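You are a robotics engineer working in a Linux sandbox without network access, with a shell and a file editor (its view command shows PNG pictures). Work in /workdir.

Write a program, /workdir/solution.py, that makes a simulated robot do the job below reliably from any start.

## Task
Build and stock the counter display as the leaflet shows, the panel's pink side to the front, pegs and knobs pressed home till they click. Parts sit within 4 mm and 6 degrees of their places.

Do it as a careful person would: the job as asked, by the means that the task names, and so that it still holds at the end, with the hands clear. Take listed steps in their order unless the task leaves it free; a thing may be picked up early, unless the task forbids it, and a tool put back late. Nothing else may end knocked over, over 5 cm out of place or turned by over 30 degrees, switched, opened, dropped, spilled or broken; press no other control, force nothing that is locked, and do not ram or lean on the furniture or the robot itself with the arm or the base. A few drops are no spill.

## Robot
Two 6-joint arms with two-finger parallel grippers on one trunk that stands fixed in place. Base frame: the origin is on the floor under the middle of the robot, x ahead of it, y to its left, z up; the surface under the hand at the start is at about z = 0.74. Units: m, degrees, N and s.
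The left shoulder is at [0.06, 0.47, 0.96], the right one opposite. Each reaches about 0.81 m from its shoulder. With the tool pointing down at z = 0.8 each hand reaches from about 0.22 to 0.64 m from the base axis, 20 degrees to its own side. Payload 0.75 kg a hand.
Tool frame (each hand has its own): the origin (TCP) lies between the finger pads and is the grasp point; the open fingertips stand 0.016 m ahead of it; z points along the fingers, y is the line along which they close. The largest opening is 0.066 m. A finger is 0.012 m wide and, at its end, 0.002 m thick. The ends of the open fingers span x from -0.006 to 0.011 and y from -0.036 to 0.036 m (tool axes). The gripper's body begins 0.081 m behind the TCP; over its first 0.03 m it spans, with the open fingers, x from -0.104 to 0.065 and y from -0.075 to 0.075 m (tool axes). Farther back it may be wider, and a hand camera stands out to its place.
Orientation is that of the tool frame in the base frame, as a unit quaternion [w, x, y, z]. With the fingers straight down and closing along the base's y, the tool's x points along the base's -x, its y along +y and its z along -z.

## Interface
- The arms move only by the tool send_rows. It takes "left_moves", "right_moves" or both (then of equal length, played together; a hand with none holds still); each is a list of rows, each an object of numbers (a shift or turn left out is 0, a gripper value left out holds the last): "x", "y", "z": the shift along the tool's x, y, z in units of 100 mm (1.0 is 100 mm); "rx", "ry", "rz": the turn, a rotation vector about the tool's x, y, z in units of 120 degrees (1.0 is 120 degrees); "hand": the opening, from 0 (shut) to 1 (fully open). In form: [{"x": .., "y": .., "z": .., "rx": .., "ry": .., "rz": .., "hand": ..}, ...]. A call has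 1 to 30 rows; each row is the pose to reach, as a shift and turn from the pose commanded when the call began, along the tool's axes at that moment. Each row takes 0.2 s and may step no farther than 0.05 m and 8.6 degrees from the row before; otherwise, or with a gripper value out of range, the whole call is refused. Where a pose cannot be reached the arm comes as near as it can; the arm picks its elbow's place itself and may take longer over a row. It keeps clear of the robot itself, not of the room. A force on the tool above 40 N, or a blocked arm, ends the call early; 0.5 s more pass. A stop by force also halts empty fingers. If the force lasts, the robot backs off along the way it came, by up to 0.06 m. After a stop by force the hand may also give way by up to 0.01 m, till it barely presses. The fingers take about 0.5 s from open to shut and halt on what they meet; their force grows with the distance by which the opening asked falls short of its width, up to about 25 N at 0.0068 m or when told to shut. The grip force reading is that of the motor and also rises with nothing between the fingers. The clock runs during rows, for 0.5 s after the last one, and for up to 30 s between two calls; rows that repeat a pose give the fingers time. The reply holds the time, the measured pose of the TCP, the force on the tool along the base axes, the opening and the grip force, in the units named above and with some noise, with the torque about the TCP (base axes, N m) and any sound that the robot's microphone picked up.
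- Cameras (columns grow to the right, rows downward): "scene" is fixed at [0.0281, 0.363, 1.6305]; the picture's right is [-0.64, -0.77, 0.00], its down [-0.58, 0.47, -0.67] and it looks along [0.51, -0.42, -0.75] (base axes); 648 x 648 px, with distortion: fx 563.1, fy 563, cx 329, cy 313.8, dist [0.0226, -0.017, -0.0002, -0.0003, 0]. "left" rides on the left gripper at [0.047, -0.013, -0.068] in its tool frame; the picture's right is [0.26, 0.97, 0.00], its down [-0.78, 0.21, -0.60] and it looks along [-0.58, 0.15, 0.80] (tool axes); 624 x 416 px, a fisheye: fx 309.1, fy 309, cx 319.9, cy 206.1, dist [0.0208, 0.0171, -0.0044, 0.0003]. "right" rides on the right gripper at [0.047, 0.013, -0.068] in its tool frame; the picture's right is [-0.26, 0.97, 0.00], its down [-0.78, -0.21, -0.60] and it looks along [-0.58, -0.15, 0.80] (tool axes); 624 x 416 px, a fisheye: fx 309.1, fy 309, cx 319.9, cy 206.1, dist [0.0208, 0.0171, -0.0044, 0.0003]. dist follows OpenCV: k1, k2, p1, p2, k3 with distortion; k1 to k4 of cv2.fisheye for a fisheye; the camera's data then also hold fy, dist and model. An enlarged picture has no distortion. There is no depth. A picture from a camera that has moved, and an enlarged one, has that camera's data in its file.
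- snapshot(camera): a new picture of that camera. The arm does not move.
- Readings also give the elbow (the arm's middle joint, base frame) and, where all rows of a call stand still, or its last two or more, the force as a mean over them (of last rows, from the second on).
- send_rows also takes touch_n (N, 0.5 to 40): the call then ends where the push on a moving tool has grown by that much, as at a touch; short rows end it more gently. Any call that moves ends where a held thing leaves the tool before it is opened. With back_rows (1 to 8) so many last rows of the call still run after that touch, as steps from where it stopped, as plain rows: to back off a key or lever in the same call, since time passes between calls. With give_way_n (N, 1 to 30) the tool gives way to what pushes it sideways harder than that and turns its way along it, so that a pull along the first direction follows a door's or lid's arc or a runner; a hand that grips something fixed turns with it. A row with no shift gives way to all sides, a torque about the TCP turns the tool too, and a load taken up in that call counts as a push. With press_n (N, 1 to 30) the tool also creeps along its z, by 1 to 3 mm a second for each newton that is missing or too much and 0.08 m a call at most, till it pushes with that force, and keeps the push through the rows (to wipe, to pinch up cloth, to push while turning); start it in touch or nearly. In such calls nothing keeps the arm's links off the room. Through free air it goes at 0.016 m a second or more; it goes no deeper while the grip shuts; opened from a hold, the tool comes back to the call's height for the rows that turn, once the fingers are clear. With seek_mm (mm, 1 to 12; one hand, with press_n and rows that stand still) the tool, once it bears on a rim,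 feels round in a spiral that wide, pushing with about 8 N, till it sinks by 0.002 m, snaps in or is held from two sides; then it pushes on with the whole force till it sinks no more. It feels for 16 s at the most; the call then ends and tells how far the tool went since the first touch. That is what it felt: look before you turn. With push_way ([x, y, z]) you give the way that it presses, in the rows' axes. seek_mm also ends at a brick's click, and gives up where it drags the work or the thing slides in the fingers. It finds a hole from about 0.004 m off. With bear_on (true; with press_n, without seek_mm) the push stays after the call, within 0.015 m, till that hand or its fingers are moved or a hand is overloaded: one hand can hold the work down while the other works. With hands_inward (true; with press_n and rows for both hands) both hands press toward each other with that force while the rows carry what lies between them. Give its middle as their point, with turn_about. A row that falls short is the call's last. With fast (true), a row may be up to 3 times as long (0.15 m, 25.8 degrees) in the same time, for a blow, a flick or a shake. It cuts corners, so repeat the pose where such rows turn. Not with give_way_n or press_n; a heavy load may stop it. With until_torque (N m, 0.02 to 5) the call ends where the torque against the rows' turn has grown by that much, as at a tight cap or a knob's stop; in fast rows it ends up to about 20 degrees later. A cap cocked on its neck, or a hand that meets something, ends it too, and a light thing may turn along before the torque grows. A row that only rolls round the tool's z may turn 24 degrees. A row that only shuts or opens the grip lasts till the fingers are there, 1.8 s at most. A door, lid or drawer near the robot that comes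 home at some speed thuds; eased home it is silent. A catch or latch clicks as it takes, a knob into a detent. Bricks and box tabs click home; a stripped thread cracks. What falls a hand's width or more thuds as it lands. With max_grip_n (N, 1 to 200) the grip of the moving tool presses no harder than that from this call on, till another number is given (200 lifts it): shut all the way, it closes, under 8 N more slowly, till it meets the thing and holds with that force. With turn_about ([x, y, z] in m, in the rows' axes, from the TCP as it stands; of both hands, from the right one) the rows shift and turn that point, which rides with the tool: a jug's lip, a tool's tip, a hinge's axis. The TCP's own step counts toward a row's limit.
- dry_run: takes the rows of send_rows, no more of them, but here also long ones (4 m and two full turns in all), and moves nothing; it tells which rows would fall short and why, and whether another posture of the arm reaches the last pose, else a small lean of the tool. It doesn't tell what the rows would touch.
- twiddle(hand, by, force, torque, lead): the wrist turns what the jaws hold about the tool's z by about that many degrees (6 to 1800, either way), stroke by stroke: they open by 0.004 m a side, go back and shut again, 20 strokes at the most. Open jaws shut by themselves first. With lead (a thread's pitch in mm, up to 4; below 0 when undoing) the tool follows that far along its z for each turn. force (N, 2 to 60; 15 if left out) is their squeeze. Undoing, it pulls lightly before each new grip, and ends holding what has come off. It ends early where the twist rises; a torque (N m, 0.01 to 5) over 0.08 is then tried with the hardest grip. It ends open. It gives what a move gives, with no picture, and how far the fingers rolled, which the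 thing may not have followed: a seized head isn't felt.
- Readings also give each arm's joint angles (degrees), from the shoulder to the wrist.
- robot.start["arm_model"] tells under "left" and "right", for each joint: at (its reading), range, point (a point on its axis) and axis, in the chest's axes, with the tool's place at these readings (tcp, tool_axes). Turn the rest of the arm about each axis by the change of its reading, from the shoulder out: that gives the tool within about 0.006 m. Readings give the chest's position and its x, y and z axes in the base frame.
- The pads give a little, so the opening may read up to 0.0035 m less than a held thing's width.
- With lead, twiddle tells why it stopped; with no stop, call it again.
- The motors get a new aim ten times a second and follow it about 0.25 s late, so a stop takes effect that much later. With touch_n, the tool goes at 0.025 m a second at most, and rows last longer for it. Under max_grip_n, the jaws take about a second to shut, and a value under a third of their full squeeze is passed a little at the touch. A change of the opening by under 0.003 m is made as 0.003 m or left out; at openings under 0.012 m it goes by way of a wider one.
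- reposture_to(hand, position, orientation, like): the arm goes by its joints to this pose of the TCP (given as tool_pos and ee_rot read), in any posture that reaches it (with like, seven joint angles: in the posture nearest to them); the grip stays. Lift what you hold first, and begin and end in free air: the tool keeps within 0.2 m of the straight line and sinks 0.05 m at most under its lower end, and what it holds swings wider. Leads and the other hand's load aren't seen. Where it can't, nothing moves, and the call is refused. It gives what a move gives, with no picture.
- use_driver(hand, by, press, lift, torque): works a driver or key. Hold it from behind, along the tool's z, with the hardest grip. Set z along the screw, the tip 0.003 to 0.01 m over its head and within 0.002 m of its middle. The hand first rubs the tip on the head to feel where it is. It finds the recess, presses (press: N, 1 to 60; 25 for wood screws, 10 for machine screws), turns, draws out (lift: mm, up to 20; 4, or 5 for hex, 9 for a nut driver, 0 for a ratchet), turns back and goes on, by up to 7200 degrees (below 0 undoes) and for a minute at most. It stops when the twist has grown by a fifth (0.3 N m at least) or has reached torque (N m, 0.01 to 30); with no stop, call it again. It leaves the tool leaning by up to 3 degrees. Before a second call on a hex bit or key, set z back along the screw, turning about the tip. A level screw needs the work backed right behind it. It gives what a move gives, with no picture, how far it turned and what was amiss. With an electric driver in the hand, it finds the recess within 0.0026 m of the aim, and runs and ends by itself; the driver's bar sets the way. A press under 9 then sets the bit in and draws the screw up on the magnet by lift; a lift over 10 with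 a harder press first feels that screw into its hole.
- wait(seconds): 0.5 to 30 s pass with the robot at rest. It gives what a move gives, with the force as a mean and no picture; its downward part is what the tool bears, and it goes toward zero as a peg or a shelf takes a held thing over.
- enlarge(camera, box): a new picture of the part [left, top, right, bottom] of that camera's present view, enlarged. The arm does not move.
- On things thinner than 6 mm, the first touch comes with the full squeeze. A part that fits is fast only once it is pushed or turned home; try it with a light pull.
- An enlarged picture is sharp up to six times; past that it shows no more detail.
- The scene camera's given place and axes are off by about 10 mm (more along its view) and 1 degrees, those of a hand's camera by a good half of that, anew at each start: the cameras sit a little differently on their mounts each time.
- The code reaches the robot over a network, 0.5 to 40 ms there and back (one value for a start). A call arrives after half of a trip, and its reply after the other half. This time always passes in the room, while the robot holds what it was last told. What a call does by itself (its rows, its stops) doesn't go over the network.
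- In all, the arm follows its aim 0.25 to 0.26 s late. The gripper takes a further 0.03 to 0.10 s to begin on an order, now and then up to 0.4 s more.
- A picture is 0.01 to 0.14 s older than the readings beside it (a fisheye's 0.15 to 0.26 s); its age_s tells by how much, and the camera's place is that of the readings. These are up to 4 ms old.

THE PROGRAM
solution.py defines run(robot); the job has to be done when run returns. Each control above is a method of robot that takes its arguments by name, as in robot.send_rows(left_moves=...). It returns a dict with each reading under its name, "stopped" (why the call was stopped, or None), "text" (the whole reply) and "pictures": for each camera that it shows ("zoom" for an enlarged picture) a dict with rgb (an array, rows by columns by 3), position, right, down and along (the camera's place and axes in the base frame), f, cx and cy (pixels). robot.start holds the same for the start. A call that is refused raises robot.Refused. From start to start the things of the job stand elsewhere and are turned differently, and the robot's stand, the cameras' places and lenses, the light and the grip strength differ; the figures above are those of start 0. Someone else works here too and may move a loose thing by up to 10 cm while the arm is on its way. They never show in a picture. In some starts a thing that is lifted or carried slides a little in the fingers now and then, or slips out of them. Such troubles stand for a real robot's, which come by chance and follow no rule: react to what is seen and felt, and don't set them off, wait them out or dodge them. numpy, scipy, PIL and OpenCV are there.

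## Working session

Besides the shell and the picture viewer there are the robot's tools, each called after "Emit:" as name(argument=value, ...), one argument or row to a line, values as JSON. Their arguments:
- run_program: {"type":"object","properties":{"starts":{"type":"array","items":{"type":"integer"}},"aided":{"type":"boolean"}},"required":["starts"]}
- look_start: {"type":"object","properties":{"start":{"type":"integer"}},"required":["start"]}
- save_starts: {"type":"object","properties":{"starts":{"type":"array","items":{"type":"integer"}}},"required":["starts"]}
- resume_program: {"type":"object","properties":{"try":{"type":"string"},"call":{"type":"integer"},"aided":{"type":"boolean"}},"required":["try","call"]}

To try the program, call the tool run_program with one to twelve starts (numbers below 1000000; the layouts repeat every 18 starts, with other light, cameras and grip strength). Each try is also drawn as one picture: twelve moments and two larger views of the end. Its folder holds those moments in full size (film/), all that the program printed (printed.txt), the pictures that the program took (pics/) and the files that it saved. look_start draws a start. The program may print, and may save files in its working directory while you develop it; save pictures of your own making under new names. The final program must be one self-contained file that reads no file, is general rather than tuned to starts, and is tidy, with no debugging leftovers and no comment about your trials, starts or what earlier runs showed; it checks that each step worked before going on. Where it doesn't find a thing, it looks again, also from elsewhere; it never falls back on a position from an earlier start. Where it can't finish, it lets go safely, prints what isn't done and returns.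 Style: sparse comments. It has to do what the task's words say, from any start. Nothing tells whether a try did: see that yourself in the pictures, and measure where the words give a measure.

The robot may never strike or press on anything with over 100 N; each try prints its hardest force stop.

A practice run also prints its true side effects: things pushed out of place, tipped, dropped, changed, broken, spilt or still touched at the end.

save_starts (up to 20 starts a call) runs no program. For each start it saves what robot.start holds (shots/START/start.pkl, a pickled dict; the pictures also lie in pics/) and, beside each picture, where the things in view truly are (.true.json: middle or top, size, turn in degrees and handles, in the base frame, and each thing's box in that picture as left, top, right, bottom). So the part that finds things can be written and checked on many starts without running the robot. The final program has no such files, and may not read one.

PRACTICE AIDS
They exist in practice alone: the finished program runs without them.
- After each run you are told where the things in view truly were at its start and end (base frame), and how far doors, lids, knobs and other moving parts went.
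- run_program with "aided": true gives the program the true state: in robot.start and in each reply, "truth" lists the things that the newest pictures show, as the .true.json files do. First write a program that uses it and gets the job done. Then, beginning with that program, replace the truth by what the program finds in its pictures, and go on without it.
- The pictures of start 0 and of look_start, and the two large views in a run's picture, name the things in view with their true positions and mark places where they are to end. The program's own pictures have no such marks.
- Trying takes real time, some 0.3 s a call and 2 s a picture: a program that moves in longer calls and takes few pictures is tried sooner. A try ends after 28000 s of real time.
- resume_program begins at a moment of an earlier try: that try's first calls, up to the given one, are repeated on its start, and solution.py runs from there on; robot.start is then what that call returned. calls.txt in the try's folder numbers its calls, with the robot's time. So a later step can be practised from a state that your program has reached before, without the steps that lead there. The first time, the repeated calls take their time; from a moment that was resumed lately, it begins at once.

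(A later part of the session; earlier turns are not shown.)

```bash
cd /workdir; cat src/03_vision.py src/04_belief.py src/05_arm.py
```

```text
# ---------------------------------------------------------------- pictures

TABLE_COLOUR = np.array([0.795, 1.0, 0.835])
COLOURS = {  # hue and its half width, then the ranges of saturation and brightness
    "pink": (338, 15, 0.22, 0.85, 0.15, 9), "red": (357, 9, 0.55, 9, 0.15, 9),
    "orange": (21, 11, 0.62, 9, 0.35, 9), "wood": (34, 17, 0.27, 0.70, 0.10, 9),
    "yellow": (50, 11, 0.62, 9, 0.20, 9), "green": (108, 20, 0.42, 9, 0.25, 9),
    "blue": (208, 17, 0.45, 9, 0.15, 9), "purple": (268, 22, 0.38, 9, 0.12, 9),
    "table": (135, 40, 0.10, 0.40, 0.12, 9), "white": (0, 999, -9, 0.13, 0.42, 9),
    "steel": (0, 999, -9, 0.13, 0.22, 9), "black": (0, 999, -9, 0.16, -9, 9), "finger": (0, 999, -9, 9, -9, 0.26)}


def likeness(hsv, colour):
    hue, width, s0, s1, v0, v1 = COLOURS[colour]
    h, s, v = hsv[..., 0], hsv[..., 1], hsv[..., 2]
    margins = ((width - abs((h - hue + 180) % 360 - 180)) / 8, (s - s0) / 0.08, (s1 - s) / 0.08,
               (v - v0) / 0.1, (v1 - v) / 0.1)
    return np.clip(0.5 + np.min(margins, axis=0), 0, 1)


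def camera_pose(picture):
    u, _, v = np.linalg.svd(np.column_stack([picture["right"], picture["down"], picture["along"]]))
    return pose(picture["position"], u @ v)


class View:
    """One picture with its lens; points and rays are in the camera's own axes."""

    def __init__(self, picture, gain=1.0):
        self.rgb = np.minimum(picture["rgb"] * (gain / 255), np.min(gain)).astype(np.float32)
        self.height, self.width = self.rgb.shape[:2]
        self.focal = np.array([picture["f"], picture.get("fy", picture["f"])])
        self.middle = np.array([picture["cx"], picture["cy"]])
        self.fisheye = picture.get("model") == "fisheye"
        self.dist = np.asarray(picture.get("dist", np.zeros(4)), float)
        self.hsv = cv2.cvtColor(cv2.GaussianBlur(self.rgb, (0, 0), 0.8), cv2.COLOR_RGB2HSV)
        self.colour = self.likeness = None

    def reduced(self, factor):
        """The same view with pixels that are larger by the factor."""
        if factor < 1.2:
            return self
        small = copy.copy(self)
        small.rgb = cv2.resize(self.rgb, None, fx=1 / factor, fy=1 / factor, interpolation=cv2.INTER_AREA)
        small.height, small.width = small.rgb.shape[:2]
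        small.focal, small.middle = self.focal / factor, (self.middle + 0.5) / factor - 0.5
        small.hsv, small.colour = cv2.cvtColor(small.rgb, cv2.COLOR_RGB2HSV), None
        return small

    def _bend(self, radius):
        k = self.dist
        if self.fisheye:
            t2 = radius ** 2
            return radius * (1 + t2 * (k[0] + t2 * (k[1] + t2 * (k[2] + t2 * k[3]))))
        r2 = np.minimum(radius ** 2, 2.5)
        return radius * (1 + r2 * (k[0] + r2 * k[1]))

    def project(self, points):
        side = np.maximum(norm(points[..., :2]), 1e-12)
        depth = points[..., 2]
        radius = np.minimum(np.arctan2(side, depth), 1.6) if self.fisheye else side / np.maximum(depth, 1e-4)
        return points[..., :2] * (self._bend(radius) / side)[..., None] * self.focal + self.middle

    def rays(self, pixels):
        flat = (np.asarray(pixels, float) - self.middle) / self.focal
        bent = np.maximum(norm(flat), 1e-12)
        radius = bent
        for _ in range(5):
            radius = radius * bent / self._bend(radius)
        angle = radius if self.fisheye else np.arctan(radius)
        return np.concatenate([flat * (np.sin(angle) / bent)[..., None], np.cos(angle)[..., None]], -1)

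    def shows(self, pixels, border=3):
        inside = ((pixels >= border) & (pixels <= [self.width - 1 - border, self.height - 1 - border])).all(-1)
        return inside & (norm(pixels - self.middle) < 1.08 * self.focal[0]) if self.fisheye else inside

    def like(self, colour):
        if colour != self.colour:
            self.colour, self.likeness = colour, likeness(self.hsv, colour).astype(np.float32)
        return self.likeness

    def layers(self, colour, shiny, levels, window):
        """Likeness, its slope and the colour slope's tensor in a window, at blurs that double with the level."""
        image = np.dstack([self.like(colour)[window], np.sqrt(self.rgb[window])])
        for _ in range(levels + 1):
            blurred = cv2.GaussianBlur(image, (0, 0), 1.0)
            if shiny:
                blurred[..., 1:] = 2 * (blurred - cv2.GaussianBlur(image, (0, 0), 2.0))[..., 1:]
            gx, gy = (cv2.Sobel(blurred, cv2.CV_32F, *order) * 0.375 for order in ((1, 0), (0, 1)))
            tensor = [np.einsum("ijk,ijk->ij", a[..., 1:], b[..., 1:]) for a, b in ((gx, gx), (gx, gy), (gy, gy))]
            yield np.dstack([cv2.dilate(blurred[..., 0], np.ones((3, 3))), gx[..., 0], gy[..., 0]] + tensor)
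            image = cv2.pyrDown(image)

    def sample(self, image, pixels):
        pixels = pixels.astype(np.float32)
        return cv2.remap(image, pixels[..., 0], pixels[..., 1], cv2.INTER_LINEAR, borderMode=cv2.BORDER_REPLICATE)


class Sight:
    """The edges of a shape that a view should show, if the shape lies at `place` before the camera."""

    def __init__(self, view, shape, place, hidden, most=420):
        self.view, self.shape = view, shape
        eye = inv(place)[:3, 3]
        marks, groups = shape.outline(eye)
        to_eye = unit(eye - marks[:, 0])
        facing = (marks[:, 2:] * to_eye[:, None]).sum(-1) > 0
        pixels = view.project(apply(place, marks[:, 0]))
        keep = np.flatnonzero(facing.any(1) & view.shows(pixels) & (norm(np.cross(marks[:, 1], to_eye)) > 0.15))
        step = 3.0
        while True:
            cells = np.column_stack([groups[keep], pixels[keep] // step])
            keep = keep[np.unique(cells, axis=0, return_index=True)[1]]
            if len(keep) <= 1.5 * most:
                break
            step *= 1.5
        lifted = marks[keep, 0] + 4e-4 * unit(marks[keep, 2] + marks[keep, 3])
        covered = hidden(apply(place, lifted))
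        for solid in shape.solids:
            covered |= solid.blocks(lifted, eye)
        keep = keep[~covered]
        self.marks, self.groups, self.border = marks[keep], groups[keep], ~facing[keep].all(1)
        self.index = keep
        self.move(place)

    def move(self, place):
        """Pixels, outward normals and how the pixels follow a twist of the shape."""
        point, tangent, first, second = self.marks.transpose(1, 0, 2)
        self.pixels = self.view.project(apply(place, point))
        slope = np.stack([self.view.project(apply(place, point + 1e-5 * e)) - self.pixels for e in np.eye(3)], -1) / 1e-5
        self.along = unit((slope @ tangent[..., None])[..., 0])
        self.normals = self.along[:, ::-1] * [1, -1]
        outward = (slope @ (first + second)[..., None])[..., 0]
        self.normals *= np.where((outward * self.normals).sum(1) < 0, -1, 1)[:, None]
        self.follow = np.concatenate([slope, np.cross(point[:, None], slope)], -1)
        self.across = (self.normals[:, None] @ self.follow)[:, 0]

    def search(self, spread, by_colour):
        """The twist, of those that `spread` allows, that best lays the edges on the picture."""
        values, vectors = np.linalg.eigh(spread)
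        root = vectors * np.sqrt(np.maximum(values, 1e-14))
        some = RNG.permutation(len(self.pixels))[:170]
        follow, across = self.follow[some] @ root, self.across[some] @ root
        nx, ny = self.normals[some].T
        weights = np.array([0 * nx, -nx * self.border[some], -ny * self.border[some]], np.float32).T
        squares = np.array([nx * nx, 2 * nx * ny, ny * ny], np.float32).T
        scatter = 1.3 * np.sqrt((across ** 2).sum(1).mean())
        if scatter < 1.5:
            return np.zeros(6)
        guesses = np.vstack([np.zeros(6), 1.3 * RNG.normal(size=(1400, 6))])
        level = int(np.clip(np.log2(max(scatter, 1) / 2.2), 0, 5))
        low = np.maximum(self.pixels.min(0) - 4 * scatter - 8, 0).astype(int)
        high = (self.pixels.max(0) + 4 * scatter + 8).astype(int)
        shiny = self.shape.shiny
        pyramid = list(self.view.layers(self.shape.colour, shiny, level, np.s_[low[1]:high[1], low[0]:high[0]]))
        for level in [level] + [k for k in range(level, -1, -1) for _ in range(2)]:
            layers = pyramid[level]
            moved = (guesses @ follow.reshape(-1, 6).T).reshape(len(guesses), -1, 2)
            at = np.rint((self.pixels[some] - low + moved) / 2 ** level).astype(int)
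            got = layers[np.clip(at[..., 1], 0, layers.shape[0] - 1), np.clip(at[..., 0], 0, layers.shape[1] - 1)]
            sharp = np.maximum((got[..., 3:] * squares).sum(-1), 0)
            sharp *= sharp / (got[..., 3] + got[..., 5] + 1e-6)
            score = by_colour * (level > 1 or not shiny) * np.clip((got[..., :3] * weights).sum(-1), -0.3, 0.8) \
                + np.maximum(0.3 + 0.7 * got[..., 0], shiny) * np.sqrt(sharp) / (np.sqrt(sharp) + 0.07)
            best = guesses[np.argsort(0.003 * (guesses ** 2).sum(1) - score.mean(1))[:24]]
            blur = np.linalg.inv(np.eye(6) * 3 + across.T @ across / len(some) * 6 / (1.1 * 2 ** level) ** 2)
            noise = RNG.multivariate_normal(np.zeros(6), blur + 0.15 * np.cov(best.T), 600, method="eigh")
            guesses = np.vstack([best, best[RNG.integers(0, 24, 600)] + noise])
        return root @ best[0]

    def measure(self, reach):
        """For each mark, how far the nearest clear edge lies along its normal, and how clear it is."""
        steps = np.arange(-reach - 1.5, reach + 1.6, 0.5)
        line = self.pixels[:, None] + steps[:, None] * self.normals[:, None]
        colour = np.mean([self.view.sample(self.view.rgb, line + k * self.along[:, None]) for k in (-1.5, 0, 1.5)], 0)
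        change = colour[:, 4:] - colour[:, :-4]
        abrupt = 2 * (unit(change) * (change - cv2.GaussianBlur(change, (0, 1), 4.0))).sum(-1).clip(0)
        contrast = (abrupt if self.shape.shiny else norm(change)) / (0.25 + colour.mean((1, 2)))[:, None]
        peak = (contrast[:, 1:-1] >= contrast[:, :-2]) & (contrast[:, 1:-1] > contrast[:, 2:])
        steps = steps[3:-3]
        pick = np.argmax(peak * np.sqrt(contrast[:, 1:-1]) * np.exp(-0.5 * (steps / reach) ** 2), axis=1)
        rows = np.arange(len(pick))
        a, b, c = (contrast[rows, pick + k] for k in range(3))
        found = steps[pick] + 0.25 * np.clip((c - a) / (2 * b - a - c + 1e-9), -1, 1)
        sides = self.pixels[:, None] + (found[:, None] + [-4, -2, 2])[..., None] * self.normals[:, None]
        own = self.view.sample(self.view.like(self.shape.colour), sides)
        own = np.maximum(own[:, :2].max(1), own[:, 2] * ~self.border).clip(0.7 * self.shape.shiny)
        return found, peak[rows, pick] * np.clip((b - 0.035) / 0.09, 0, 1) * (0.25 + 0.75 * own)


def match(view, shape, place, spread, hidden):
    """Fits a shape to a view. Gives the evidence on its twist (matrix, vector), the share of its
    edges that the picture bears out, and their number."""
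    sight, best = Sight(view, shape, place, hidden), None
    for by_colour in (0.7, 0.0) * (1 + shape.shiny) if len(sight.pixels) >= 12 else ():
        found = polish(view, shape, place, spread, hidden, sight.search(spread, by_colour))
        if found and (not best or found[2] > best[2] + 0.05 * (not shape.shiny)):
            best = found
        if not best or not 0.3 < best[2] < 0.75 + 0.1 * shape.shiny:
            break
    return best


def polish(view, shape, place, spread, hidden, twist):
    sight = Sight(view, shape, place @ nudge(twist), hidden)
    if len(sight.pixels) < 12:
        return None
    _, group, counts = np.unique(sight.groups, return_inverse=True, return_counts=True)
    variance = (0.35 ** 2 + (0.1 * MM * norm(sight.across[:, :3])) ** 2) * (1 + counts[group] / 4)
    halo = 0.0  # bright things look a little larger
    for reach, scale in ((4, 2.0), (3, 1.2), (2, 0.8), (2, 0.6)):
        found, clear = sight.measure(reach)
        rows = np.column_stack([sight.across, sight.border])
        wanted = found + sight.across @ twist
        for _ in range(3):
            miss = wanted - rows @ np.r_[twist, halo]
            weight = clear / (1 + (miss / scale) ** 2) ** 1.5 / variance
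            h, g = rows.T @ (rows * weight[:, None]), rows.T @ (weight * wanted)
            h[6, 6] += 1 / 0.3 ** 2
            info, pull = h[:6, :6] - np.outer(h[6, :6], h[6, :6]) / h[6, 6], g[:6] - h[6, :6] * g[6] / h[6, 6]
            twist = spread @ np.linalg.solve(np.eye(6) + info @ spread, pull)
            halo = (g[6] - h[6, :6] @ twist) / h[6, 6]
        sight.move(place @ nudge(twist))
    good = np.minimum(2 * clear, 1) * (abs(miss) < 1.2)
    sight.good = good
    return info, pull, good.mean(), good.sum(), twist, sight


# ---------------------------------------------------------------- what is believed

class Belief:
    """One Gaussian over small corrections to every uncertain pose and joint."""

    def __init__(self, size=216):
        self.cov = np.zeros((size, size))
        self.members = []

    def enrol(self, member, count):
        first = self.members[-1].slot.stop if self.members else 0
        self.members.append(member)
        return slice(first, first + count)

    def reset(self, slot, cov):
        self.cov[slot], self.cov[:, slot] = 0, 0
        self.cov[slot, slot] = cov

    def rewrite(self, slot, rows):
        self.cov[slot] = rows @ self.cov
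        self.cov[:, slot] = self.cov @ rows.T

    def learn(self, rows, info, pull, floor):
        shared = self.cov @ rows.T
        gain = shared @ np.linalg.inv(np.eye(len(rows)) + info @ (rows @ shared + floor))
        self.cov -= gain @ info @ shared.T
        self.cov = (self.cov + self.cov.T) / 2
        step = gain @ pull
        for member in self.members:
            member.correct(step[member.slot])

    def save(self):
        return self.cov.copy(), [(member, dict(vars(member))) for member in self.members]

    def restore(self, saved):
        self.cov = saved[0].copy()
        for member, state in saved[1]:
            vars(member).update(state)


class Body:
    """An uncertain pose, given in the room or in another body."""

    def __init__(self, belief, name, shape=None):
        self.belief, self.name, self.shape = belief, name, shape
        self.slot = belief.enrol(self, 6)
        self.parent, self.local, self.known = None, np.eye(4), False
        self.origin, self.lost = None, True  # where it was first found, and whether it has to be looked for
        self.beads = shape.beads() if shape else None

    @property
    def pose(self):
        return self.parent.pose @ self.local if self.parent else self.local

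    @property
    def position(self):
        return self.pose[:3, 3]

    def rides_on(self, other):
        return self.parent is other or isinstance(self.parent, Body) and self.parent.rides_on(other)

    def correct(self, step):
        if step.any():
            self.local = self.local @ nudge(step)

    def slope(self):
        """How this body's twist in the room follows the belief's corrections."""
        rows = self.parent.slope() if self.parent else np.zeros((6, len(self.belief.cov)))
        rows[:, self.slot] += adjoint(self.pose)
        return rows

    def slope_from(self, other):
        return adjoint(inv(self.pose)) @ (self.slope() - (other.slope() if other else 0))

    def put(self, place, cov, parent=None, about=None):
        """Starts afresh at a pose in the room; cov is given in the frame `about`."""
        self.parent, self.known = parent, True
        self.local = inv(parent.pose) @ place if parent else place
        self.belief.reset(self.slot, 0)
        self.loosen(cov, about)

    def loosen(self, cov, about=None):
        carry = np.eye(6) if about is None else adjoint(inv(self.pose) @ about)
        self.belief.cov[self.slot, self.slot] += carry @ cov @ carry.T

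    def attach(self, parent):
        place = self.pose
        self.belief.rewrite(self.slot, self.slope_from(parent))
        self.parent, self.local = parent, inv(parent.pose) @ place if parent else place

    def doubt(self, other, point=(0, 0, 0)):
        """The covariance of a point of this body against another body, in the room's axes."""
        rows = self.pose[:3, :3] @ (adjoint(inv(pose(point))) @ self.slope_from(other))[:3]
        return rows @ self.belief.cov @ rows.T

# ---------------------------------------------------------------- an arm

UPPER, FOREARM, HAND = np.array([0.05955, 0, 0.3]), 0.3, 0.2
LIMITS = np.array([[-170, -100, 12, -165, 10, -170], [170, 68, 170, 165, 122, 170]]) * DEG
SAG = np.array([0, 1.44, 0.7, 5, 3.2, 5]) * DEG
FRICTION = np.array([0.13, 0.47, 0.35, 0.15, 0.2, 0.18]) * DEG
LOAD_FRICTION = np.array([0, 0.66, 0.1, 0, 0, 0]) * DEG
STIFFNESS = np.array([200, 200, 400, 56, 88, 56])
WANDER = variances(0.5, 0.12)
OPENING = 0.066
FINGER = finger_beads()


def leeway(q):
    """How far joints are from their limits, and from folding the gripper against the forearm."""
    folded = np.maximum(103 * DEG - q[..., 4], 100 * DEG - abs(q[..., 5]))
    return np.minimum(np.minimum(q - LIMITS[0], LIMITS[1] - q).min(-1), folded)


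class Arm:
    """Kinematics and their errors. Joint angles are the motors' own unless they are called true."""

    def __init__(self, belief, side, start):
        self.belief, self.side, self.sign = belief, side, 1 if side == "left" else -1
        self.mirror = np.array([self.sign, 1, 1, self.sign, 1, self.sign])
        self.shoulder = np.add(start["arm_model"][side]["point"][1], start["chest position"])
        self.slot = belief.enrol(self, 15)
        self.errors = np.zeros(15)  # each joint's offset, its give under weight, and the shoulder's shift
        belief.reset(self.slot, np.diag(np.r_[np.array([0.9, 0.4, 0.4, 3, 1.5, 3, 0, 0.3, 0.5, 4, 4, 4]) * DEG,
                                              [5 * MM] * 3] ** 2))
        self.palm = palm_beads(self.sign)
        self.load, self.held_width, self.opening, self.way_out = None, 0.0, OPENING, None
        self.read(start)
        self.command = self.flange(self.joints)
        self.drift, self.stick = np.zeros(6), np.zeros(6)  # what is learnt of the joints' sag and friction
        self.calls = np.inf  # since the commanded pose was last known for sure
        self.tool, self.camera = Body(belief, side + " tool"), Body(belief, side)
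        self.tool.put(self.pose, WANDER, self)
        self.mount = inv(self.command) @ camera_pose(start["pictures"][side])
        self.camera.put(self.tool.pose @ self.mount, variances(np.array([3.2, 3.2, 6.5]), 0.35), self.tool)

    def read(self, reply):
        w, x, y, z = reply[self.side + "_ee_rot"]
        reading = pose(reply[self.side + "_tool_pos"], Rotation.from_quat([x, y, z, w]).as_matrix())
        angles = np.delete(reply[self.side + "_joint angles"], 2) * DEG * self.mirror
        reading[:3, :3] = between(reading, self.flange(angles), [0.4])[0, :3, :3]
        self.joints = self.refine(angles, reading)
        self.width = reply[self.side + "_grip_width"]
        self.force = np.array(reply.get(self.side + "_mean force", reply[self.side + "_wrist_force"]))

    def refine(self, joints, reading):
        """The joints near the given ones that lead to a pose that was read."""
        for _ in range(2):
            now = self.flange(joints)
            miss = np.r_[(reading - now)[:3, 3], rotvec(reading[:3, :3] @ now[:3, :3].T)]
            slope = self.jacobian(joints)
            joints = joints + np.linalg.solve(slope.T @ slope + 1e-5 * np.eye(6), slope.T @ miss)
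        return joints

    def chain(self, q):
        """The points and directions of the six axes, and the tool's pose."""
        r1 = spin(2, -q[..., 0])
        r2 = r1 @ spin(1, q[..., 1])
        r3 = r2 @ spin(1, q[..., 2])
        r5 = r3 @ spin(2, -q[..., 3]) @ spin(1, q[..., 4])
        elbow = self.shoulder + r2 @ UPPER
        wrist = elbow + FOREARM * r3[..., 2]
        shoulder = np.broadcast_to(self.shoulder, elbow.shape)
        points = np.stack([shoulder, shoulder, elbow, wrist, wrist, wrist], -2)
        axes = np.stack([-r1[..., 2], r1[..., 1], r1[..., 1], -r3[..., 2], r5[..., 1], -r5[..., 2]], -2)
        return points, axes, pose(wrist + HAND * r5[..., 2], r5 @ spin(2, -q[..., 5]))

    def flange(self, q):
        return self.chain(q)[2]

    def jacobian(self, q, point=None):
        points, axes, tool = self.chain(q)
        return np.vstack([np.cross(axes, (tool[:3, 3] if point is None else point) - points).T, axes.T])

    def weight(self, q):
        """The torque of the arm's own weight about each joint, in a measure of its own."""
        points, axes, tool = self.chain(q)
        masses = (points[..., 2, :], 1.0, 2), (points[..., 3, :], 0.7, 5), (apply(tool, (-0.012, 0, -0.12)), 1.0, 6)
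        return sum(mass * (np.arange(6) < n) * (axes * np.cross(at[..., None, :] - points, -Z)).sum(-1)
                   for at, mass, n in masses)

    def true(self, q):
        return q + self.errors[:6] + self.errors[6:12] * self.weight(q)

    @property
    def pose(self):
        return shifted(self.flange(self.true(self.joints)), self.errors[12:])

    def slope(self):
        rows = np.zeros((6, len(self.belief.cov)))
        turns = self.jacobian(self.true(self.joints), -self.errors[12:])
        rows[:, self.slot] = np.hstack([turns, turns * self.weight(self.joints), np.eye(6, 3)])
        return rows

    def correct(self, step):
        self.errors = self.errors + step

    def wander(self, since):
        """Lets the part of the tool's error that no joint explains change with the way gone."""
        keep = np.exp(-abs(self.joints - since).sum() / 1.2)
        self.belief.rewrite(self.tool.slot, keep * np.eye(len(self.belief.cov))[self.tool.slot])
        self.tool.local = nudge(keep * offset(np.eye(4), self.tool.local))
        self.tool.loosen((1 - keep ** 2) * WANDER)

    def tool_at(self, q):
        return shifted(self.flange(self.true(q)), self.errors[12:]) @ self.tool.local

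    def solve(self, goal):
        """The joints that bring the tool to its true poses, and the slack (reachable if positive)."""
        goal = goal @ inv(self.tool.local)
        way = goal[..., :3, 3] - HAND * goal[..., :3, 2] - self.shoulder - self.errors[12:]
        upper, crank, span = norm(UPPER), np.arctan2(UPPER[0], UPPER[2]), norm(way)
        bend = np.arccos(np.clip((span ** 2 - upper ** 2 - FOREARM ** 2) / (2 * upper * FOREARM), -1, 1))
        q1, q3 = -bearing(way), bend + crank
        q2 = np.arctan2(norm(way[..., :2]), way[..., 2]) - crank \
            - np.arctan2(FOREARM * np.sin(bend), upper + FOREARM * np.cos(bend))
        r = spin(1, -q2 - q3) @ spin(2, q1) @ goal[..., :3, :3]
        true = np.stack([q1, q2, q3, -bearing(r[..., :2, 2]), np.arccos(np.clip(r[..., 2, 2], -1, 1)),
                         -np.arctan2(r[..., 2, 1], -r[..., 2, 0])], -1)
        q = 2 * true - self.true(true)
        return q, np.minimum(leeway(q), (upper + FOREARM - 0.002 - span) / 0.06)

    def play(self, q):
        return FRICTION + self.stick + LOAD_FRICTION * abs(self.weight(q))

    def rest(self, q):
        """The command under which the joints stay at q without leaning on their friction."""
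        return q - SAG * self.weight(q) + self.drift

    def give(self, q, force):
        """What the command has to add for the tool to push with a force, and a torque if one follows it."""
        return self.jacobian(q)[:len(force)].T @ force / STIFFNESS

    def hand_beads(self, width):
        finger = FINGER + [0, width / 2, 0, 0]
        return np.vstack([finger, finger * [1, -1, 1, 1], self.palm])

    def beads(self, q, width=None, load=None):
        """Centres and radii of spheres that fill the arm and, if given, spheres that ride on the tool."""
        points, _, tool = self.chain(self.true(q))
        hand = self.hand_beads(self.width if width is None else width)
        hand = hand if load is None else np.vstack([hand, load])
        shoulder, elbow, wrist = (points[..., k:k + 1, :] for k in (1, 2, 3))
        links = [shoulder + np.linspace(0, 1, 5)[:, None] * (elbow - shoulder),
                 elbow + np.linspace(0.12, 0.9, 8)[:, None] * (wrist - elbow)]
        centres = np.concatenate(links + [apply(tool @ self.tool.local, hand[:, :3])], -2)
        return centres + self.errors[12:], np.r_[0.07, 0.06, 0.06, 0.065, 0.05, [0.038] * 8, hand[:, 3]]

    def load_beads(self):
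        if self.load:
            return np.column_stack([apply(self.load.local, self.load.beads[:, :3]), self.load.beads[:, 3]])
```

```bash
cd /workdir; cat src/06_motion.py src/07_looking.py
```

```text
# ---------------------------------------------------------------- moving

EFFORT = np.array([0.55, 0.5, 0.4, 0.2, 0.22, 0.14])  # metres of way that a radian of each joint counts for
HARDLY = np.array([0.02, 0.03, 0.04, 0.2, 0.08, 0.2]) * DEG
MARGIN = 0.022
STRETCHED = 46 * DEG
PLATFORM_X, PLATFORM_Z = 0.185, 0.84


def eased(length):
    """Shares of a way that is `length` full steps long, slow at both ends."""
    steps = np.r_[0.5, np.ones(max(0, int(np.ceil(length - 1.45)))), 0.6, 0.27, 0.1]
    return np.cumsum(steps) / steps.sum()


def strides(poses, step, turn_step):
    """The length of each move between poses, in steps of the given sizes."""
    turns = norm(rotvec(np.swapaxes(poses[:-1, :3, :3], 1, 2) @ poses[1:, :3, :3]))
    return np.maximum(norm(np.diff(poses[:, :3, 3], axis=0)) / step, turns / turn_step)


class Mover:
    """Drives the arms and keeps them off what is known of the room."""

    def __init__(self, robot):
        self.robot = robot
        self.belief = Belief()
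        self.left, self.right = self.arms = [Arm(self.belief, side, robot.start) for side in ("left", "right")]
        self.things, self.fixtures = [], []
        self.heard = ""

    def other(self, arm):
        return self.right if arm is self.left else self.left

    # ------------------------------------------------------------ clearance

    def obstacles(self, skip=()):
        return [(body.shape, body.pose) for body in self.things + self.fixtures if body.known and body not in skip]

    def gaps(self, centres, radii, skip=(), arm=None, most=0.05, floor=TABLE):
        """For each set of spheres, its smallest gap to the room and to the given arm."""
        points = centres.reshape(-1, 3)
        sizes = np.broadcast_to(radii, centres.shape[:-1]).ravel()
        x, y, z = points.T
        gap = np.minimum(np.minimum(z - floor, np.maximum(x - PLATFORM_X, z - PLATFORM_Z)) - sizes, most)

        def within(low, high):
            near = np.flatnonzero((z < high[2] + sizes + most) & (z > low[2] - sizes - most))
            reach = (sizes[near] + most)[:, None]
            return near[((points[near] > low - reach) & (points[near] < high + reach)).all(1)]

        for shape, place in self.obstacles(skip):
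            corners = apply(place, np.vstack([solid.corners for solid in shape.solids]))
            near = within(corners.min(0), corners.max(0))
            if len(near):
                gap[near] = np.minimum(gap[near], shape.distance(apply(inv(place), points[near])) - sizes[near])
        if arm:
            theirs, their_radii = arm.beads(arm.joints)
            for part in np.array_split(np.arange(len(theirs)), [5, 13]):
                reach = their_radii[part, None]
                near = within((theirs[part] - reach).min(0), (theirs[part] + reach).max(0))
                if len(near):
                    apart = (cdist(points[near], theirs[part]) - their_radii[part]).min(1)
                    gap[near] = np.minimum(gap[near], apart - sizes[near] - 0.008)
        return gap.reshape(centres.shape[:-1]).min(-1)

    def clearance(self, arm, q, width=None, load=None, skip=(), alone=False):
        centres, radii = arm.beads(q, width, load)
        return self.gaps(centres, radii, [*skip, arm.load], None if alone else self.other(arm))

    def route(self, arm, goal):
        """Corner points of a free way in joint space, if one is found."""
        ends = np.array([arm.joints, goal])
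        load = arm.load_beads()
        room = self.clearance(arm, ends, None, load)
        tools = arm.tool_at(ends)

        def reach(a, b):
            """How far the straight way from a to b is free."""
            q = np.linspace(a, b, int(norm((b - a) * EFFORT) / 0.012) + 2)
            gone = cdist(arm.tool_at(q)[:, :3, 3], tools[:, :3, 3])
            needed = np.minimum((room - 0.002 + 0.25 * gone).min(1), MARGIN)
            free = (leeway(q) > min(0, leeway(ends).min() - 0.01)) & (self.clearance(arm, q, None, load) >= needed)
            return b if free.all() else q[max(0, int(0.8 * (free.argmin() - 1)))]

        def grow(tree, towards):
            nearest = tree[norm((np.array([way[-1] for way in tree]) - towards) * EFFORT).argmin()]
            tree.append(nearest + [reach(nearest[-1], towards)])
            return tree[-1]

        def length(way):
            return norm(np.diff(way, axis=0) * EFFORT).sum() + 0.05 * len(way)

        if reach(ends[0], goal) is goal:
            return [goal]
        trees, found = [[[ends[0]]], [[ends[1]]]], []
        for k in range(500):
            up, back, inward = RNG.uniform(0, (0.25, 0.1, 0.1)) * RNG.uniform(0.2, 1)
            tool = tools[k % 2]
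            aside = shifted(tool, up * Z - back * tool[:3, 2] + inward * unit((arm.shoulder - tool[:3, 3]) * [1, 1, 0]))
            drawn = ends[0] + RNG.uniform(0, 1, 6) * (ends[1] - ends[0]) + RNG.normal(size=6) * 0.3 - (0, 0.3, 0.1, 0, 0, 0)
            first = grow(trees[k % 2], arm.solve(aside)[0] if k < 8 or k % 6 < 2 else drawn)
            second = grow(trees[1 - k % 2], first[-1])
            if second[-1] is first[-1]:
                found.append((first + second[-2::-1])[::1 - 2 * (k % 2)])
            if found and k > 16:
                break
        else:
            return None
        way = min(found, key=length)
        for _ in range(12 * len(way)):
            i, j = np.sort(RNG.choice(len(way) - 1, 2, replace=False)) if len(way) > 2 else (0, 0)
            a, b = (way[k] + share * (way[k + 1] - way[k]) for k, share in ((i, RNG.choice((0, 0, 0.5))), (j, RNG.choice((1, 1, 0.5)))))
            shorter = [corner for corner, _ in itertools.groupby(map(tuple, np.round(way[:i + 1] + [a, b] + way[j + 1:], 9)))]
            if length(shorter) < length(way) - 1e-6 and reach(a, b) is b:
                way = list(np.array(shorter))
        return way[1:]

    # ------------------------------------------------------------ commands

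    def take(self, reply):
        for arm in self.arms:
            before = arm.joints
            arm.read(reply)
            arm.wander(before)
        self.heard += reply["text"]

    def send(self, arm, commands, hand=None, **options):
        """Plays joint commands as rows. Returns whether they all ran."""
        poses = [arm.command]
        for goal in arm.flange(np.array(commands)):
            n = int(strides(np.array([poses[-1], goal]), 0.049, 8.4 * DEG)[0]) + 1
            poses += list(between(poses[-1], goal, np.arange(1, n + 1) / n))
        while len(poses) > 1:
            twists = np.array([offset(poses[0], goal) for goal in poses[1:31]])
            twists = twists[:np.argmax(np.r_[norm(twists[:, 3:]) > 160 * DEG, True])]
            rows = [dict(zip(("x", "y", "z", "rx", "ry", "rz"), map(float, np.r_[t[:3] * 10, t[3:] / (120 * DEG)])))
                    for t in twists]
            if hand is not None:
                rows[0]["hand"] = float(np.clip(hand / OPENING, 0, 1))
            reply = self.robot.send_rows(**{arm.side + "_moves": rows}, **options)
            self.take(reply)
            poses = poses[len(rows):]
            arm.command, arm.calls = poses[0], arm.calls + 1
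            if reply["stopped"] or any(words in reply["text"] for words in ("stopped in row", "out of reach")):
                arm.command, arm.calls = arm.flange(arm.rest(arm.joints)), np.inf
                return False
        return True

    def follow(self, arm, path, force=None, hand=None, rest=False):
        """Leads the joints along a path, ahead of their sag and friction."""
        path = np.array(path)
        start, way = arm.joints, np.zeros(6)
        commands = []
        forces = np.broadcast_to(np.zeros(3) if force is None else force, (len(path), np.shape(force)[-1] if np.ndim(force) else 3))
        for before, q, push in zip([start, *path], path, forces):
            way = np.where(abs(q - before) > 2e-5, np.sign(q - before), way)
            commands.append(arm.rest(q) + way * arm.play(q) + arm.give(q, push))
        done = self.send(arm, commands + commands[-1:] + [arm.rest(path[-1])] * rest, hand)
        if done and force is None:
            moved = abs(path[-1] - path[max(-len(path), -5)]) > 0.8 * DEG
            arm.drift = arm.drift + 0.4 * moved * np.clip(path[-1] - arm.joints, -0.6 * DEG, 0.6 * DEG)
        return done

    def resume(self, arm):
        """Makes the commanded pose known again."""
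        goal = arm.flange(arm.rest(arm.joints) - arm.drift)
        x, y, z, w = Rotation.from_matrix(goal[:3, :3]).as_quat()
        try:
            self.take(self.robot.reposture_to(hand=arm.side, position=goal[:3, 3].tolist(), orientation=[w, x, y, z],
                                              like=np.insert(arm.joints * arm.mirror / DEG, 2, 0).tolist()))
        except self.robot.Refused:
            return
        arm.command, arm.drift, arm.calls = goal, np.zeros(6), 0

    def draw_in(self, arm):
        """Bends an outstretched elbow. Friction feigns a great force there, unless shoulder and elbow move in turn."""
        bend = STRETCHED - arm.joints[2]
        steps = arm.joints + bend * np.array([[0, 0, 0, 0, 0, 0], [0, -0.7, 0, 0, 0, 0], [0, -0.7, 1, 0, 0, 0]])
        wrists = arm.chain(arm.true(steps))[0][:, 3]
        steps[1:, 3:] = arm.solve(shifted(arm.tool.pose, wrists[1:] - wrists[0]))[0][:, 3:]
        path = np.vstack([a + eased(bend / (3 * DEG))[:, None] * (b - a) for a, b in zip(steps, steps[1:])])
        room = self.clearance(arm, np.vstack([arm.joints, path]), None, arm.load_beads())
        if leeway(path).min() > 0 and room.min() > min(room[0] - 0.002, MARGIN):
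            self.follow(arm, path)

    def travel(self, arm, goal, hand=None, way_made=True):
        """Goes round the obstacles to a pose or to joint angles."""
        if np.ndim(goal) == 2:
            goal, slack = arm.solve(goal)
            if slack < -0.03:
                raise Trouble(f"out of the {arm.side} arm's reach")
        for _ in range(4):
            if arm.joints[2] < min(STRETCHED - 4 * DEG, goal[2] - 10 * DEG):
                self.draw_in(arm)
            if arm.calls > 15:
                self.resume(arm)
            way, path = self.route(arm, goal), [arm.joints]
            if not way and not self.other(arm).load and way_made:
                self.park(self.other(arm), False)
                way = self.route(arm, goal)
            if not way:
                raise Trouble(f"no free way for the {arm.side} arm")
            for corner in way:
                poses = arm.flange(np.linspace(path[-1], corner, 20))
                length = max(19 * strides(poses, 0.043, 7.5 * DEG).max(), abs(corner - path[-1]).max() / (9 * DEG))
                path += list(path[-1] + eased(length)[:, None] * (corner - path[-1]))
            if self.follow(arm, path[1:], hand=None if arm.load else hand, rest=True):
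                return
            self.check_hold(arm)
            if arm.joints[2] > STRETCHED + 5 * DEG:
                break
        raise Trouble(f"the {arm.side} arm was stopped on its way")

    def line(self, arm, goal, step=0.012, force=None):
        """Moves the tool straight to a true pose, with a force behind it if one is given."""
        start = arm.tool.pose
        length = strides(np.array([start, goal]), step, min(step / 0.18, 7 * DEG))[0]
        path, slack = arm.solve(between(start, goal, eased(length)))
        if slack[-1] < -0.12:
            raise Trouble(f"out of the {arm.side} arm's reach")
        return self.follow(arm, path, force)

    def ease(self, arm, goal, step=0.003, force=np.zeros(3), learn=0.15):
        """A short, exact move. Joints that hardly have to turn keep their command; the others' misses are noted."""
        start, q = arm.joints, arm.solve(goal)[0]
        way = np.sign(q - start) * (abs(q - start) > HARDLY)
        first, last = (np.where(way.astype(bool) | force.any(), arm.rest(k) + way * arm.play(k) + arm.give(k, force),
                                arm.refine(start, arm.command)) for k in (start, q))
        shares = eased(norm((goal - arm.tool.pose)[:3, 3]) / step)
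        done = self.send(arm, first + shares[1:, None] * (last - first))
        miss = learn * abs(way) * np.clip(q - arm.joints, -0.5 * DEG, 0.5 * DEG)
        arm.drift, arm.stick = arm.drift + miss, np.clip(arm.stick + way * miss, -0.7 * FRICTION, FRICTION)
        return done

    def settle(self, arm, goal, point=(0, 0, 0), tolerance=0.6 * MM, lean=0.7 * DEG, tries=8, loose=None):
        """Corrects the tool till a point of it is where `goal` has it; along `loose` it matters less."""
        stretch = np.eye(3) - (0 if loose is None else 0.7 * np.outer(loose, loose))
        for _ in range(tries):
            q, now = arm.joints, arm.tool.pose
            miss, tilt = stretch @ (apply(goal, point) - apply(now, point)), rotvec(goal[:3, :3] @ now[:3, :3].T)
            if norm(miss) < tolerance and norm(tilt) < lean:
                return True
            slope = arm.jacobian(arm.true(q), apply(now, point) - arm.errors[12:])
            weight = 0.6 * tolerance / lean
            rows = np.vstack([stretch @ slope[:3], weight * slope[3:]])
            wish = np.r_[miss, weight * tilt * (norm(tilt) > 0.6 * lean)]
            step = np.linalg.solve(rows.T @ rows + np.diag([1e-5, 1e-3, 1e-5, 2e-3, 2e-3, 1e-4]), rows.T @ wish)
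            step *= abs(step) * norm(rows.T) > 0.25 * tolerance
            held = arm.refine(q, arm.command) - arm.rest(q)
            edge = np.sign(step) * arm.play(q)
            held = np.where((edge - held) * step > 0, held + 0.85 * (edge - held), held)
            if not self.send(arm, [arm.rest(q) + held + step] * 2):
                break
        return False

    def grip(self, arm, width, force=None):
        options = {} if force is None else {"max_grip_n": force}
        self.send(arm, [arm.refine(arm.joints, arm.command)], width, **options)

    def check_hold(self, arm):
        if arm.load and (arm.width < arm.held_width - 0.0035 or arm.width < 0.0003):
            part, arm.load = arm.load, None
            part.attach(None)
            raise Lost(part)

    def relax(self, arm):
        """Takes the push off the tool."""
        self.send(arm, [arm.rest(arm.joints)] * 2)

    def park(self, arm, way_made=True):
        self.travel(arm, aim((0.27, 0.45 * arm.sign, 1.07), 0, 5 * DEG), way_made=way_made)

# ---------------------------------------------------------------- looking

FLOOR = variances(0.12, 0.08)
CELL = 0.004
MAP_X, MAP_Y = np.arange(0.16, 0.86, CELL), np.arange(-0.62, 0.56, CELL)


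class Shot:
    """A view, with its camera and the arms as they stood."""

    def __init__(self, view, camera, arms):
        self.view, self.camera = view, camera
        self.stance = [(arm.joints, arm.width) for arm in arms]


def shadowed(points, eyes, centres, radii):
    """Whether any of the spheres lies between each point and its eye."""
    eyes = np.broadcast_to(eyes, points.shape)
    way, length = unit(points - eyes), norm(points - eyes)[:, None]
    reach = way @ centres.T - (way * eyes).sum(1)[:, None]
    along = np.clip(reach, 0, length)
    return (cdist(eyes, centres, "sqeuclidean") - 2 * along * reach + along ** 2 < radii ** 2).any(1)


class Watcher(Mover):
    """Takes pictures and lets the belief learn from them."""

    def __init__(self, robot):
        super().__init__(robot)
        pictures = robot.start["pictures"]
        self.scene = Body(self.belief, "scene")
        self.scene.put(camera_pose(pictures["scene"]), variances(np.array([8, 8, 16]), 0.8))
        self.lenses = {name: View(picture) for name, picture in pictures.items()}
        self.gains = {name: 1.0 for name in pictures}

    def owner(self, camera):
        return next((arm for arm in self.arms if arm.camera is camera), None)

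    def picture(self, camera, target=None, radius=None):
        """A new picture, enlarged round a point of the room if one is given."""
        lens, zoom = self.lenses[camera.name], None
        if target is not None:
            seen = apply(inv(camera.pose), target)
            half = max(lens.width / 12, lens.focal[0] * radius / norm(seen))
            if half < 0.42 * lens.height:
                middle = np.clip(lens.project(seen), half, [lens.width - half, lens.height - half])
                zoom = [int(v) for v in (*(middle - half), *(middle + half))]
        reply = self.robot.enlarge(camera=camera.name, box=zoom) if zoom else self.robot.snapshot(camera=camera.name)
        picture = next(iter(reply["pictures"].values()))
        arm = self.owner(camera)
        if arm:
            arm.joints = arm.refine(arm.joints, camera_pose(picture) @ inv(arm.mount))
        return picture

    def shoot(self, camera, target=None, radius=None):
        return Shot(View(self.picture(camera, target, radius), self.gains[camera.name]), camera, self.arms)

    def balance(self, camera, pictures):
        """Sets a camera's colour gains so that the table has its usual colour."""
        colours = []
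        for picture in pictures:
            view = View(picture)
            pixels = view.project(apply(inv(camera_pose(picture)), grid(MAP_X[20:130:2], MAP_Y[40:250:2], [TABLE])))
            column, row = pixels[view.shows(pixels)].astype(int).T
            seen = view.rgb[row, column]
            colours.append(seen[(seen[:, 1] > 1.04 * seen[:, 0]) & (seen[:, 1] > 0.27) & (seen[:, 1] < 0.93)])
        colours = np.concatenate(colours)
        if len(colours) > 50:
            tint = TABLE_COLOUR / np.median(colours / colours[:, 1:2], 0)
            self.gains[camera.name] = tint * 0.55 / np.median(colours[:, 1])

    def recall(self, stance):
        for arm, (joints, width) in zip(self.arms, stance):
            before, arm.joints, arm.width = arm.joints, joints, width
            arm.wander(before)

    def blinds(self, camera):
        """The robot's spheres that can stand before a camera."""
        spheres = []
        for arm in self.arms:
            centres, radii = arm.beads(arm.joints)
            part = slice(13, 13 + 2 * len(FINGER)) if arm.camera is camera else slice(None)
            spheres.append(np.column_stack([centres, radii + 0.0008])[part])
        return np.vstack(spheres)

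    def covered(self, points, eyes, spheres, skip=()):
        hidden = shadowed(points, eyes, spheres[:, :3], spheres[:, 3]) | (points[:, 2] < TABLE - 0.002)
        for shape, place in self.obstacles(skip):
            back = inv(place)
            for solid in shape.solids:
                hidden |= solid.blocks(apply(back, points), apply(back, eyes))
        return hidden

    def study(self, shot, body, least=0.5):
        """Fits a body to a shot; learns from it if the picture bears out enough of the body's edges.
        Returns that share and the number of those edge points, or None if the body is out of sight."""
        camera = shot.camera.pose
        rows, spheres = body.slope_from(shot.camera), self.blinds(shot.camera)
        distance = max(0.05, body.shape.distance(apply(inv(body.pose), camera[None, :3, 3]))[0])
        view = shot.view.reduced(body.shape.roughness * shot.view.focal[0] / distance)
        blur = 0.5 * distance / view.focal[0] / MM
        floor = FLOOR + variances(blur, blur * MM / body.shape.radius() / DEG)
        found = match(view, body.shape, inv(camera) @ body.pose, rows @ self.belief.cov @ rows.T + floor,
                      lambda points: self.covered(apply(camera, points), camera[:3, 3], spheres, [body]))
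        if found is None:
            return None
        if found[2] >= least:
            self.belief.learn(rows, found[0], found[1], floor)
        return found[2], found[3]

    def calibrate(self, arm, shot):
        """Finds where a hand's camera sits, from its view of the fingers."""
        arm.tool.shape = fingers_shape(arm.width)
        rows = arm.tool.slope_from(arm.camera)
        found = match(shot.view, arm.tool.shape, inv(arm.camera.local), rows @ self.belief.cov @ rows.T + FLOOR,
                      lambda points: np.zeros(len(points), bool))
        if found and found[2] > 0.75:
            self.belief.learn(rows, found[0], found[1], FLOOR / 4)
            return True
        return False

    def vantage(self, arm, points, rate, near=0.13, far=0.28, skip=(), ahead=()):
        """Joints from which an arm's camera sees the points; rate scores the directions towards it.
        They keep clear of the other arm, also at the joints that lie ahead of that."""
        points = np.reshape(points, (-1, 3))
        count = 6000
        ways, reach = unit(RNG.normal(size=(count, 3)) + 0.4 * Z), RNG.uniform(near, far, count)
        eyes = points.mean(0) + ways * reach[:, None]
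        gaze = frame(arm.camera.local[:3, 3], (-0.36, 0.12 * arm.sign, 0.92), Y)
        q, slack = arm.solve(frame(eyes, -ways, RNG.normal(size=(count, 3))) @ inv(gaze))
        score = rate(ways) - 2.0 * reach - 0.5 * norm((q - arm.joints) * EFFORT)
        order = np.argsort(-score)
        order = order[(slack[order] > 0.08) & np.isfinite(score[order])]
        other = self.other(arm)
        now, spheres, best = other.joints, np.column_stack(other.beads(other.joints)), (-np.inf, None)
        for some in np.array_split(order, np.arange(250, len(order), 250)) if len(order) else ():
            if score[some[0]] + 1 < best[0]:
                break
            ends = (points + 0.004 * ways[some, None]).reshape(-1, 3)
            unseen = self.covered(ends, np.repeat(eyes[some], len(points), 0), spheres, skip).reshape(-1, len(points))
            room = np.inf
            for other.joints in (*ahead, now):
                room = np.minimum(room, self.clearance(arm, q[some], None, arm.load_beads()))
            rated = np.where(room > MARGIN, score[some] - 3 * unseen.mean(1) + 20 * room, -np.inf)
            best = max(best, (rated.max(), q[some[rated.argmax()]]), key=lambda choice: choice[0])
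        if best[1] is None:
            raise Trouble(f"the {arm.side} hand finds no place to look from")
        return best[1]

    # ------------------------------------------------------------ searching

    def chart(self, shots, colour, *heights):
        """How well the shots agree that each place of the table has a colour at all the given heights."""
        total, count = np.zeros((2, len(heights), len(MAP_X), len(MAP_Y)), np.float32)
        for k, height in enumerate(heights):
            for shot in shots:
                view = shot.view
                pixels = view.project(apply(inv(shot.place), grid(MAP_X, MAP_Y, [height]))).reshape(len(MAP_X), -1, 2)
                weight = view.shows(pixels) * view.sample(shot.clear, pixels)
                total[k] += weight * np.log(0.1 + 0.9 * view.sample(view.like(colour), pixels))
                count[k] += weight
        agreed = (np.exp(total / np.maximum(count, 1e-6)) - 0.1) / 0.9
        return (np.clip(agreed, 0, 1) * np.clip(count - 0.5, 0, 1)).prod(0) ** (1 / len(heights))

    def frame_shots(self, shots):
        """Notes for each shot where its camera was, and where the robot did not hide the room."""
        now = Shot(None, None, self.arms).stance
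        for shot in shots:
            self.recall(shot.stance)
            shot.place, shot.clear = shot.camera.pose, np.ones(shot.view.rgb.shape[:2], np.float32)
            spheres = self.blinds(shot.camera)
            centres = apply(inv(shot.place), spheres[:, :3])
            rims = centres[:, None] + (1.15 * spheres[:, 3] + 0.002)[:, None, None] * \
                np.array([ring_of(unit(centre), 10) for centre in centres])
            for rim in shot.view.project(rims[(rims[..., 2] > 0.002).all(1)]):
                cv2.fillConvexPoly(shot.clear, np.clip(rim, -9999, 9999).astype(np.int32), 0)
        self.recall(now)


def spots(chart, length, width=None, rim=8.0, most=1, row=(0,)):
    """The best places (score, x, y, yaw) on a chart for a rectangle, for several of them side by side
    in a row, or for a disc if it has no width."""
    half = int((length / 2 + max(row) + 2 * rim) * MM / CELL)
    points = grid(*[np.arange(-half, half + 1)] * 2) * CELL / MM
    yaws = np.arange(0, 180, min(15.0, 450 / (length / 2 + max(row)))) * DEG if width else np.zeros(1)
    scores = []
    for yaw in yaws:
        turned = points @ spin(2, yaw)[:2, :2]
        outside = np.min([(abs(turned - [0, side]) - [length / 2, width / 2]).max(1) for side in row], 0) \
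            if width else norm(points) - length / 2
        inner, outer = np.clip(0.5 - outside / 4, 0, 1), (outside > rim / 2) & (outside < 1.5 * rim)
        kernel = (inner / inner.sum() - outer / outer.sum()).reshape(2 * half + 1, -1).astype(np.float32)
        scores.append(cv2.filter2D(chart, -1, kernel, borderType=cv2.BORDER_CONSTANT))
    best, turned = np.max(scores, 0), yaws[np.argmax(scores, 0)]
    found = []
    for _ in range(most):
        i, j = np.unravel_index(best.argmax(), best.shape)
        found.append((best[i, j], MAP_X[i], MAP_Y[j], turned[i, j]))
        cv2.circle(best, (int(j), int(i)), int(max(20, 0.6 * (width or length)) * MM / CELL), -1, -1)
    return found
```

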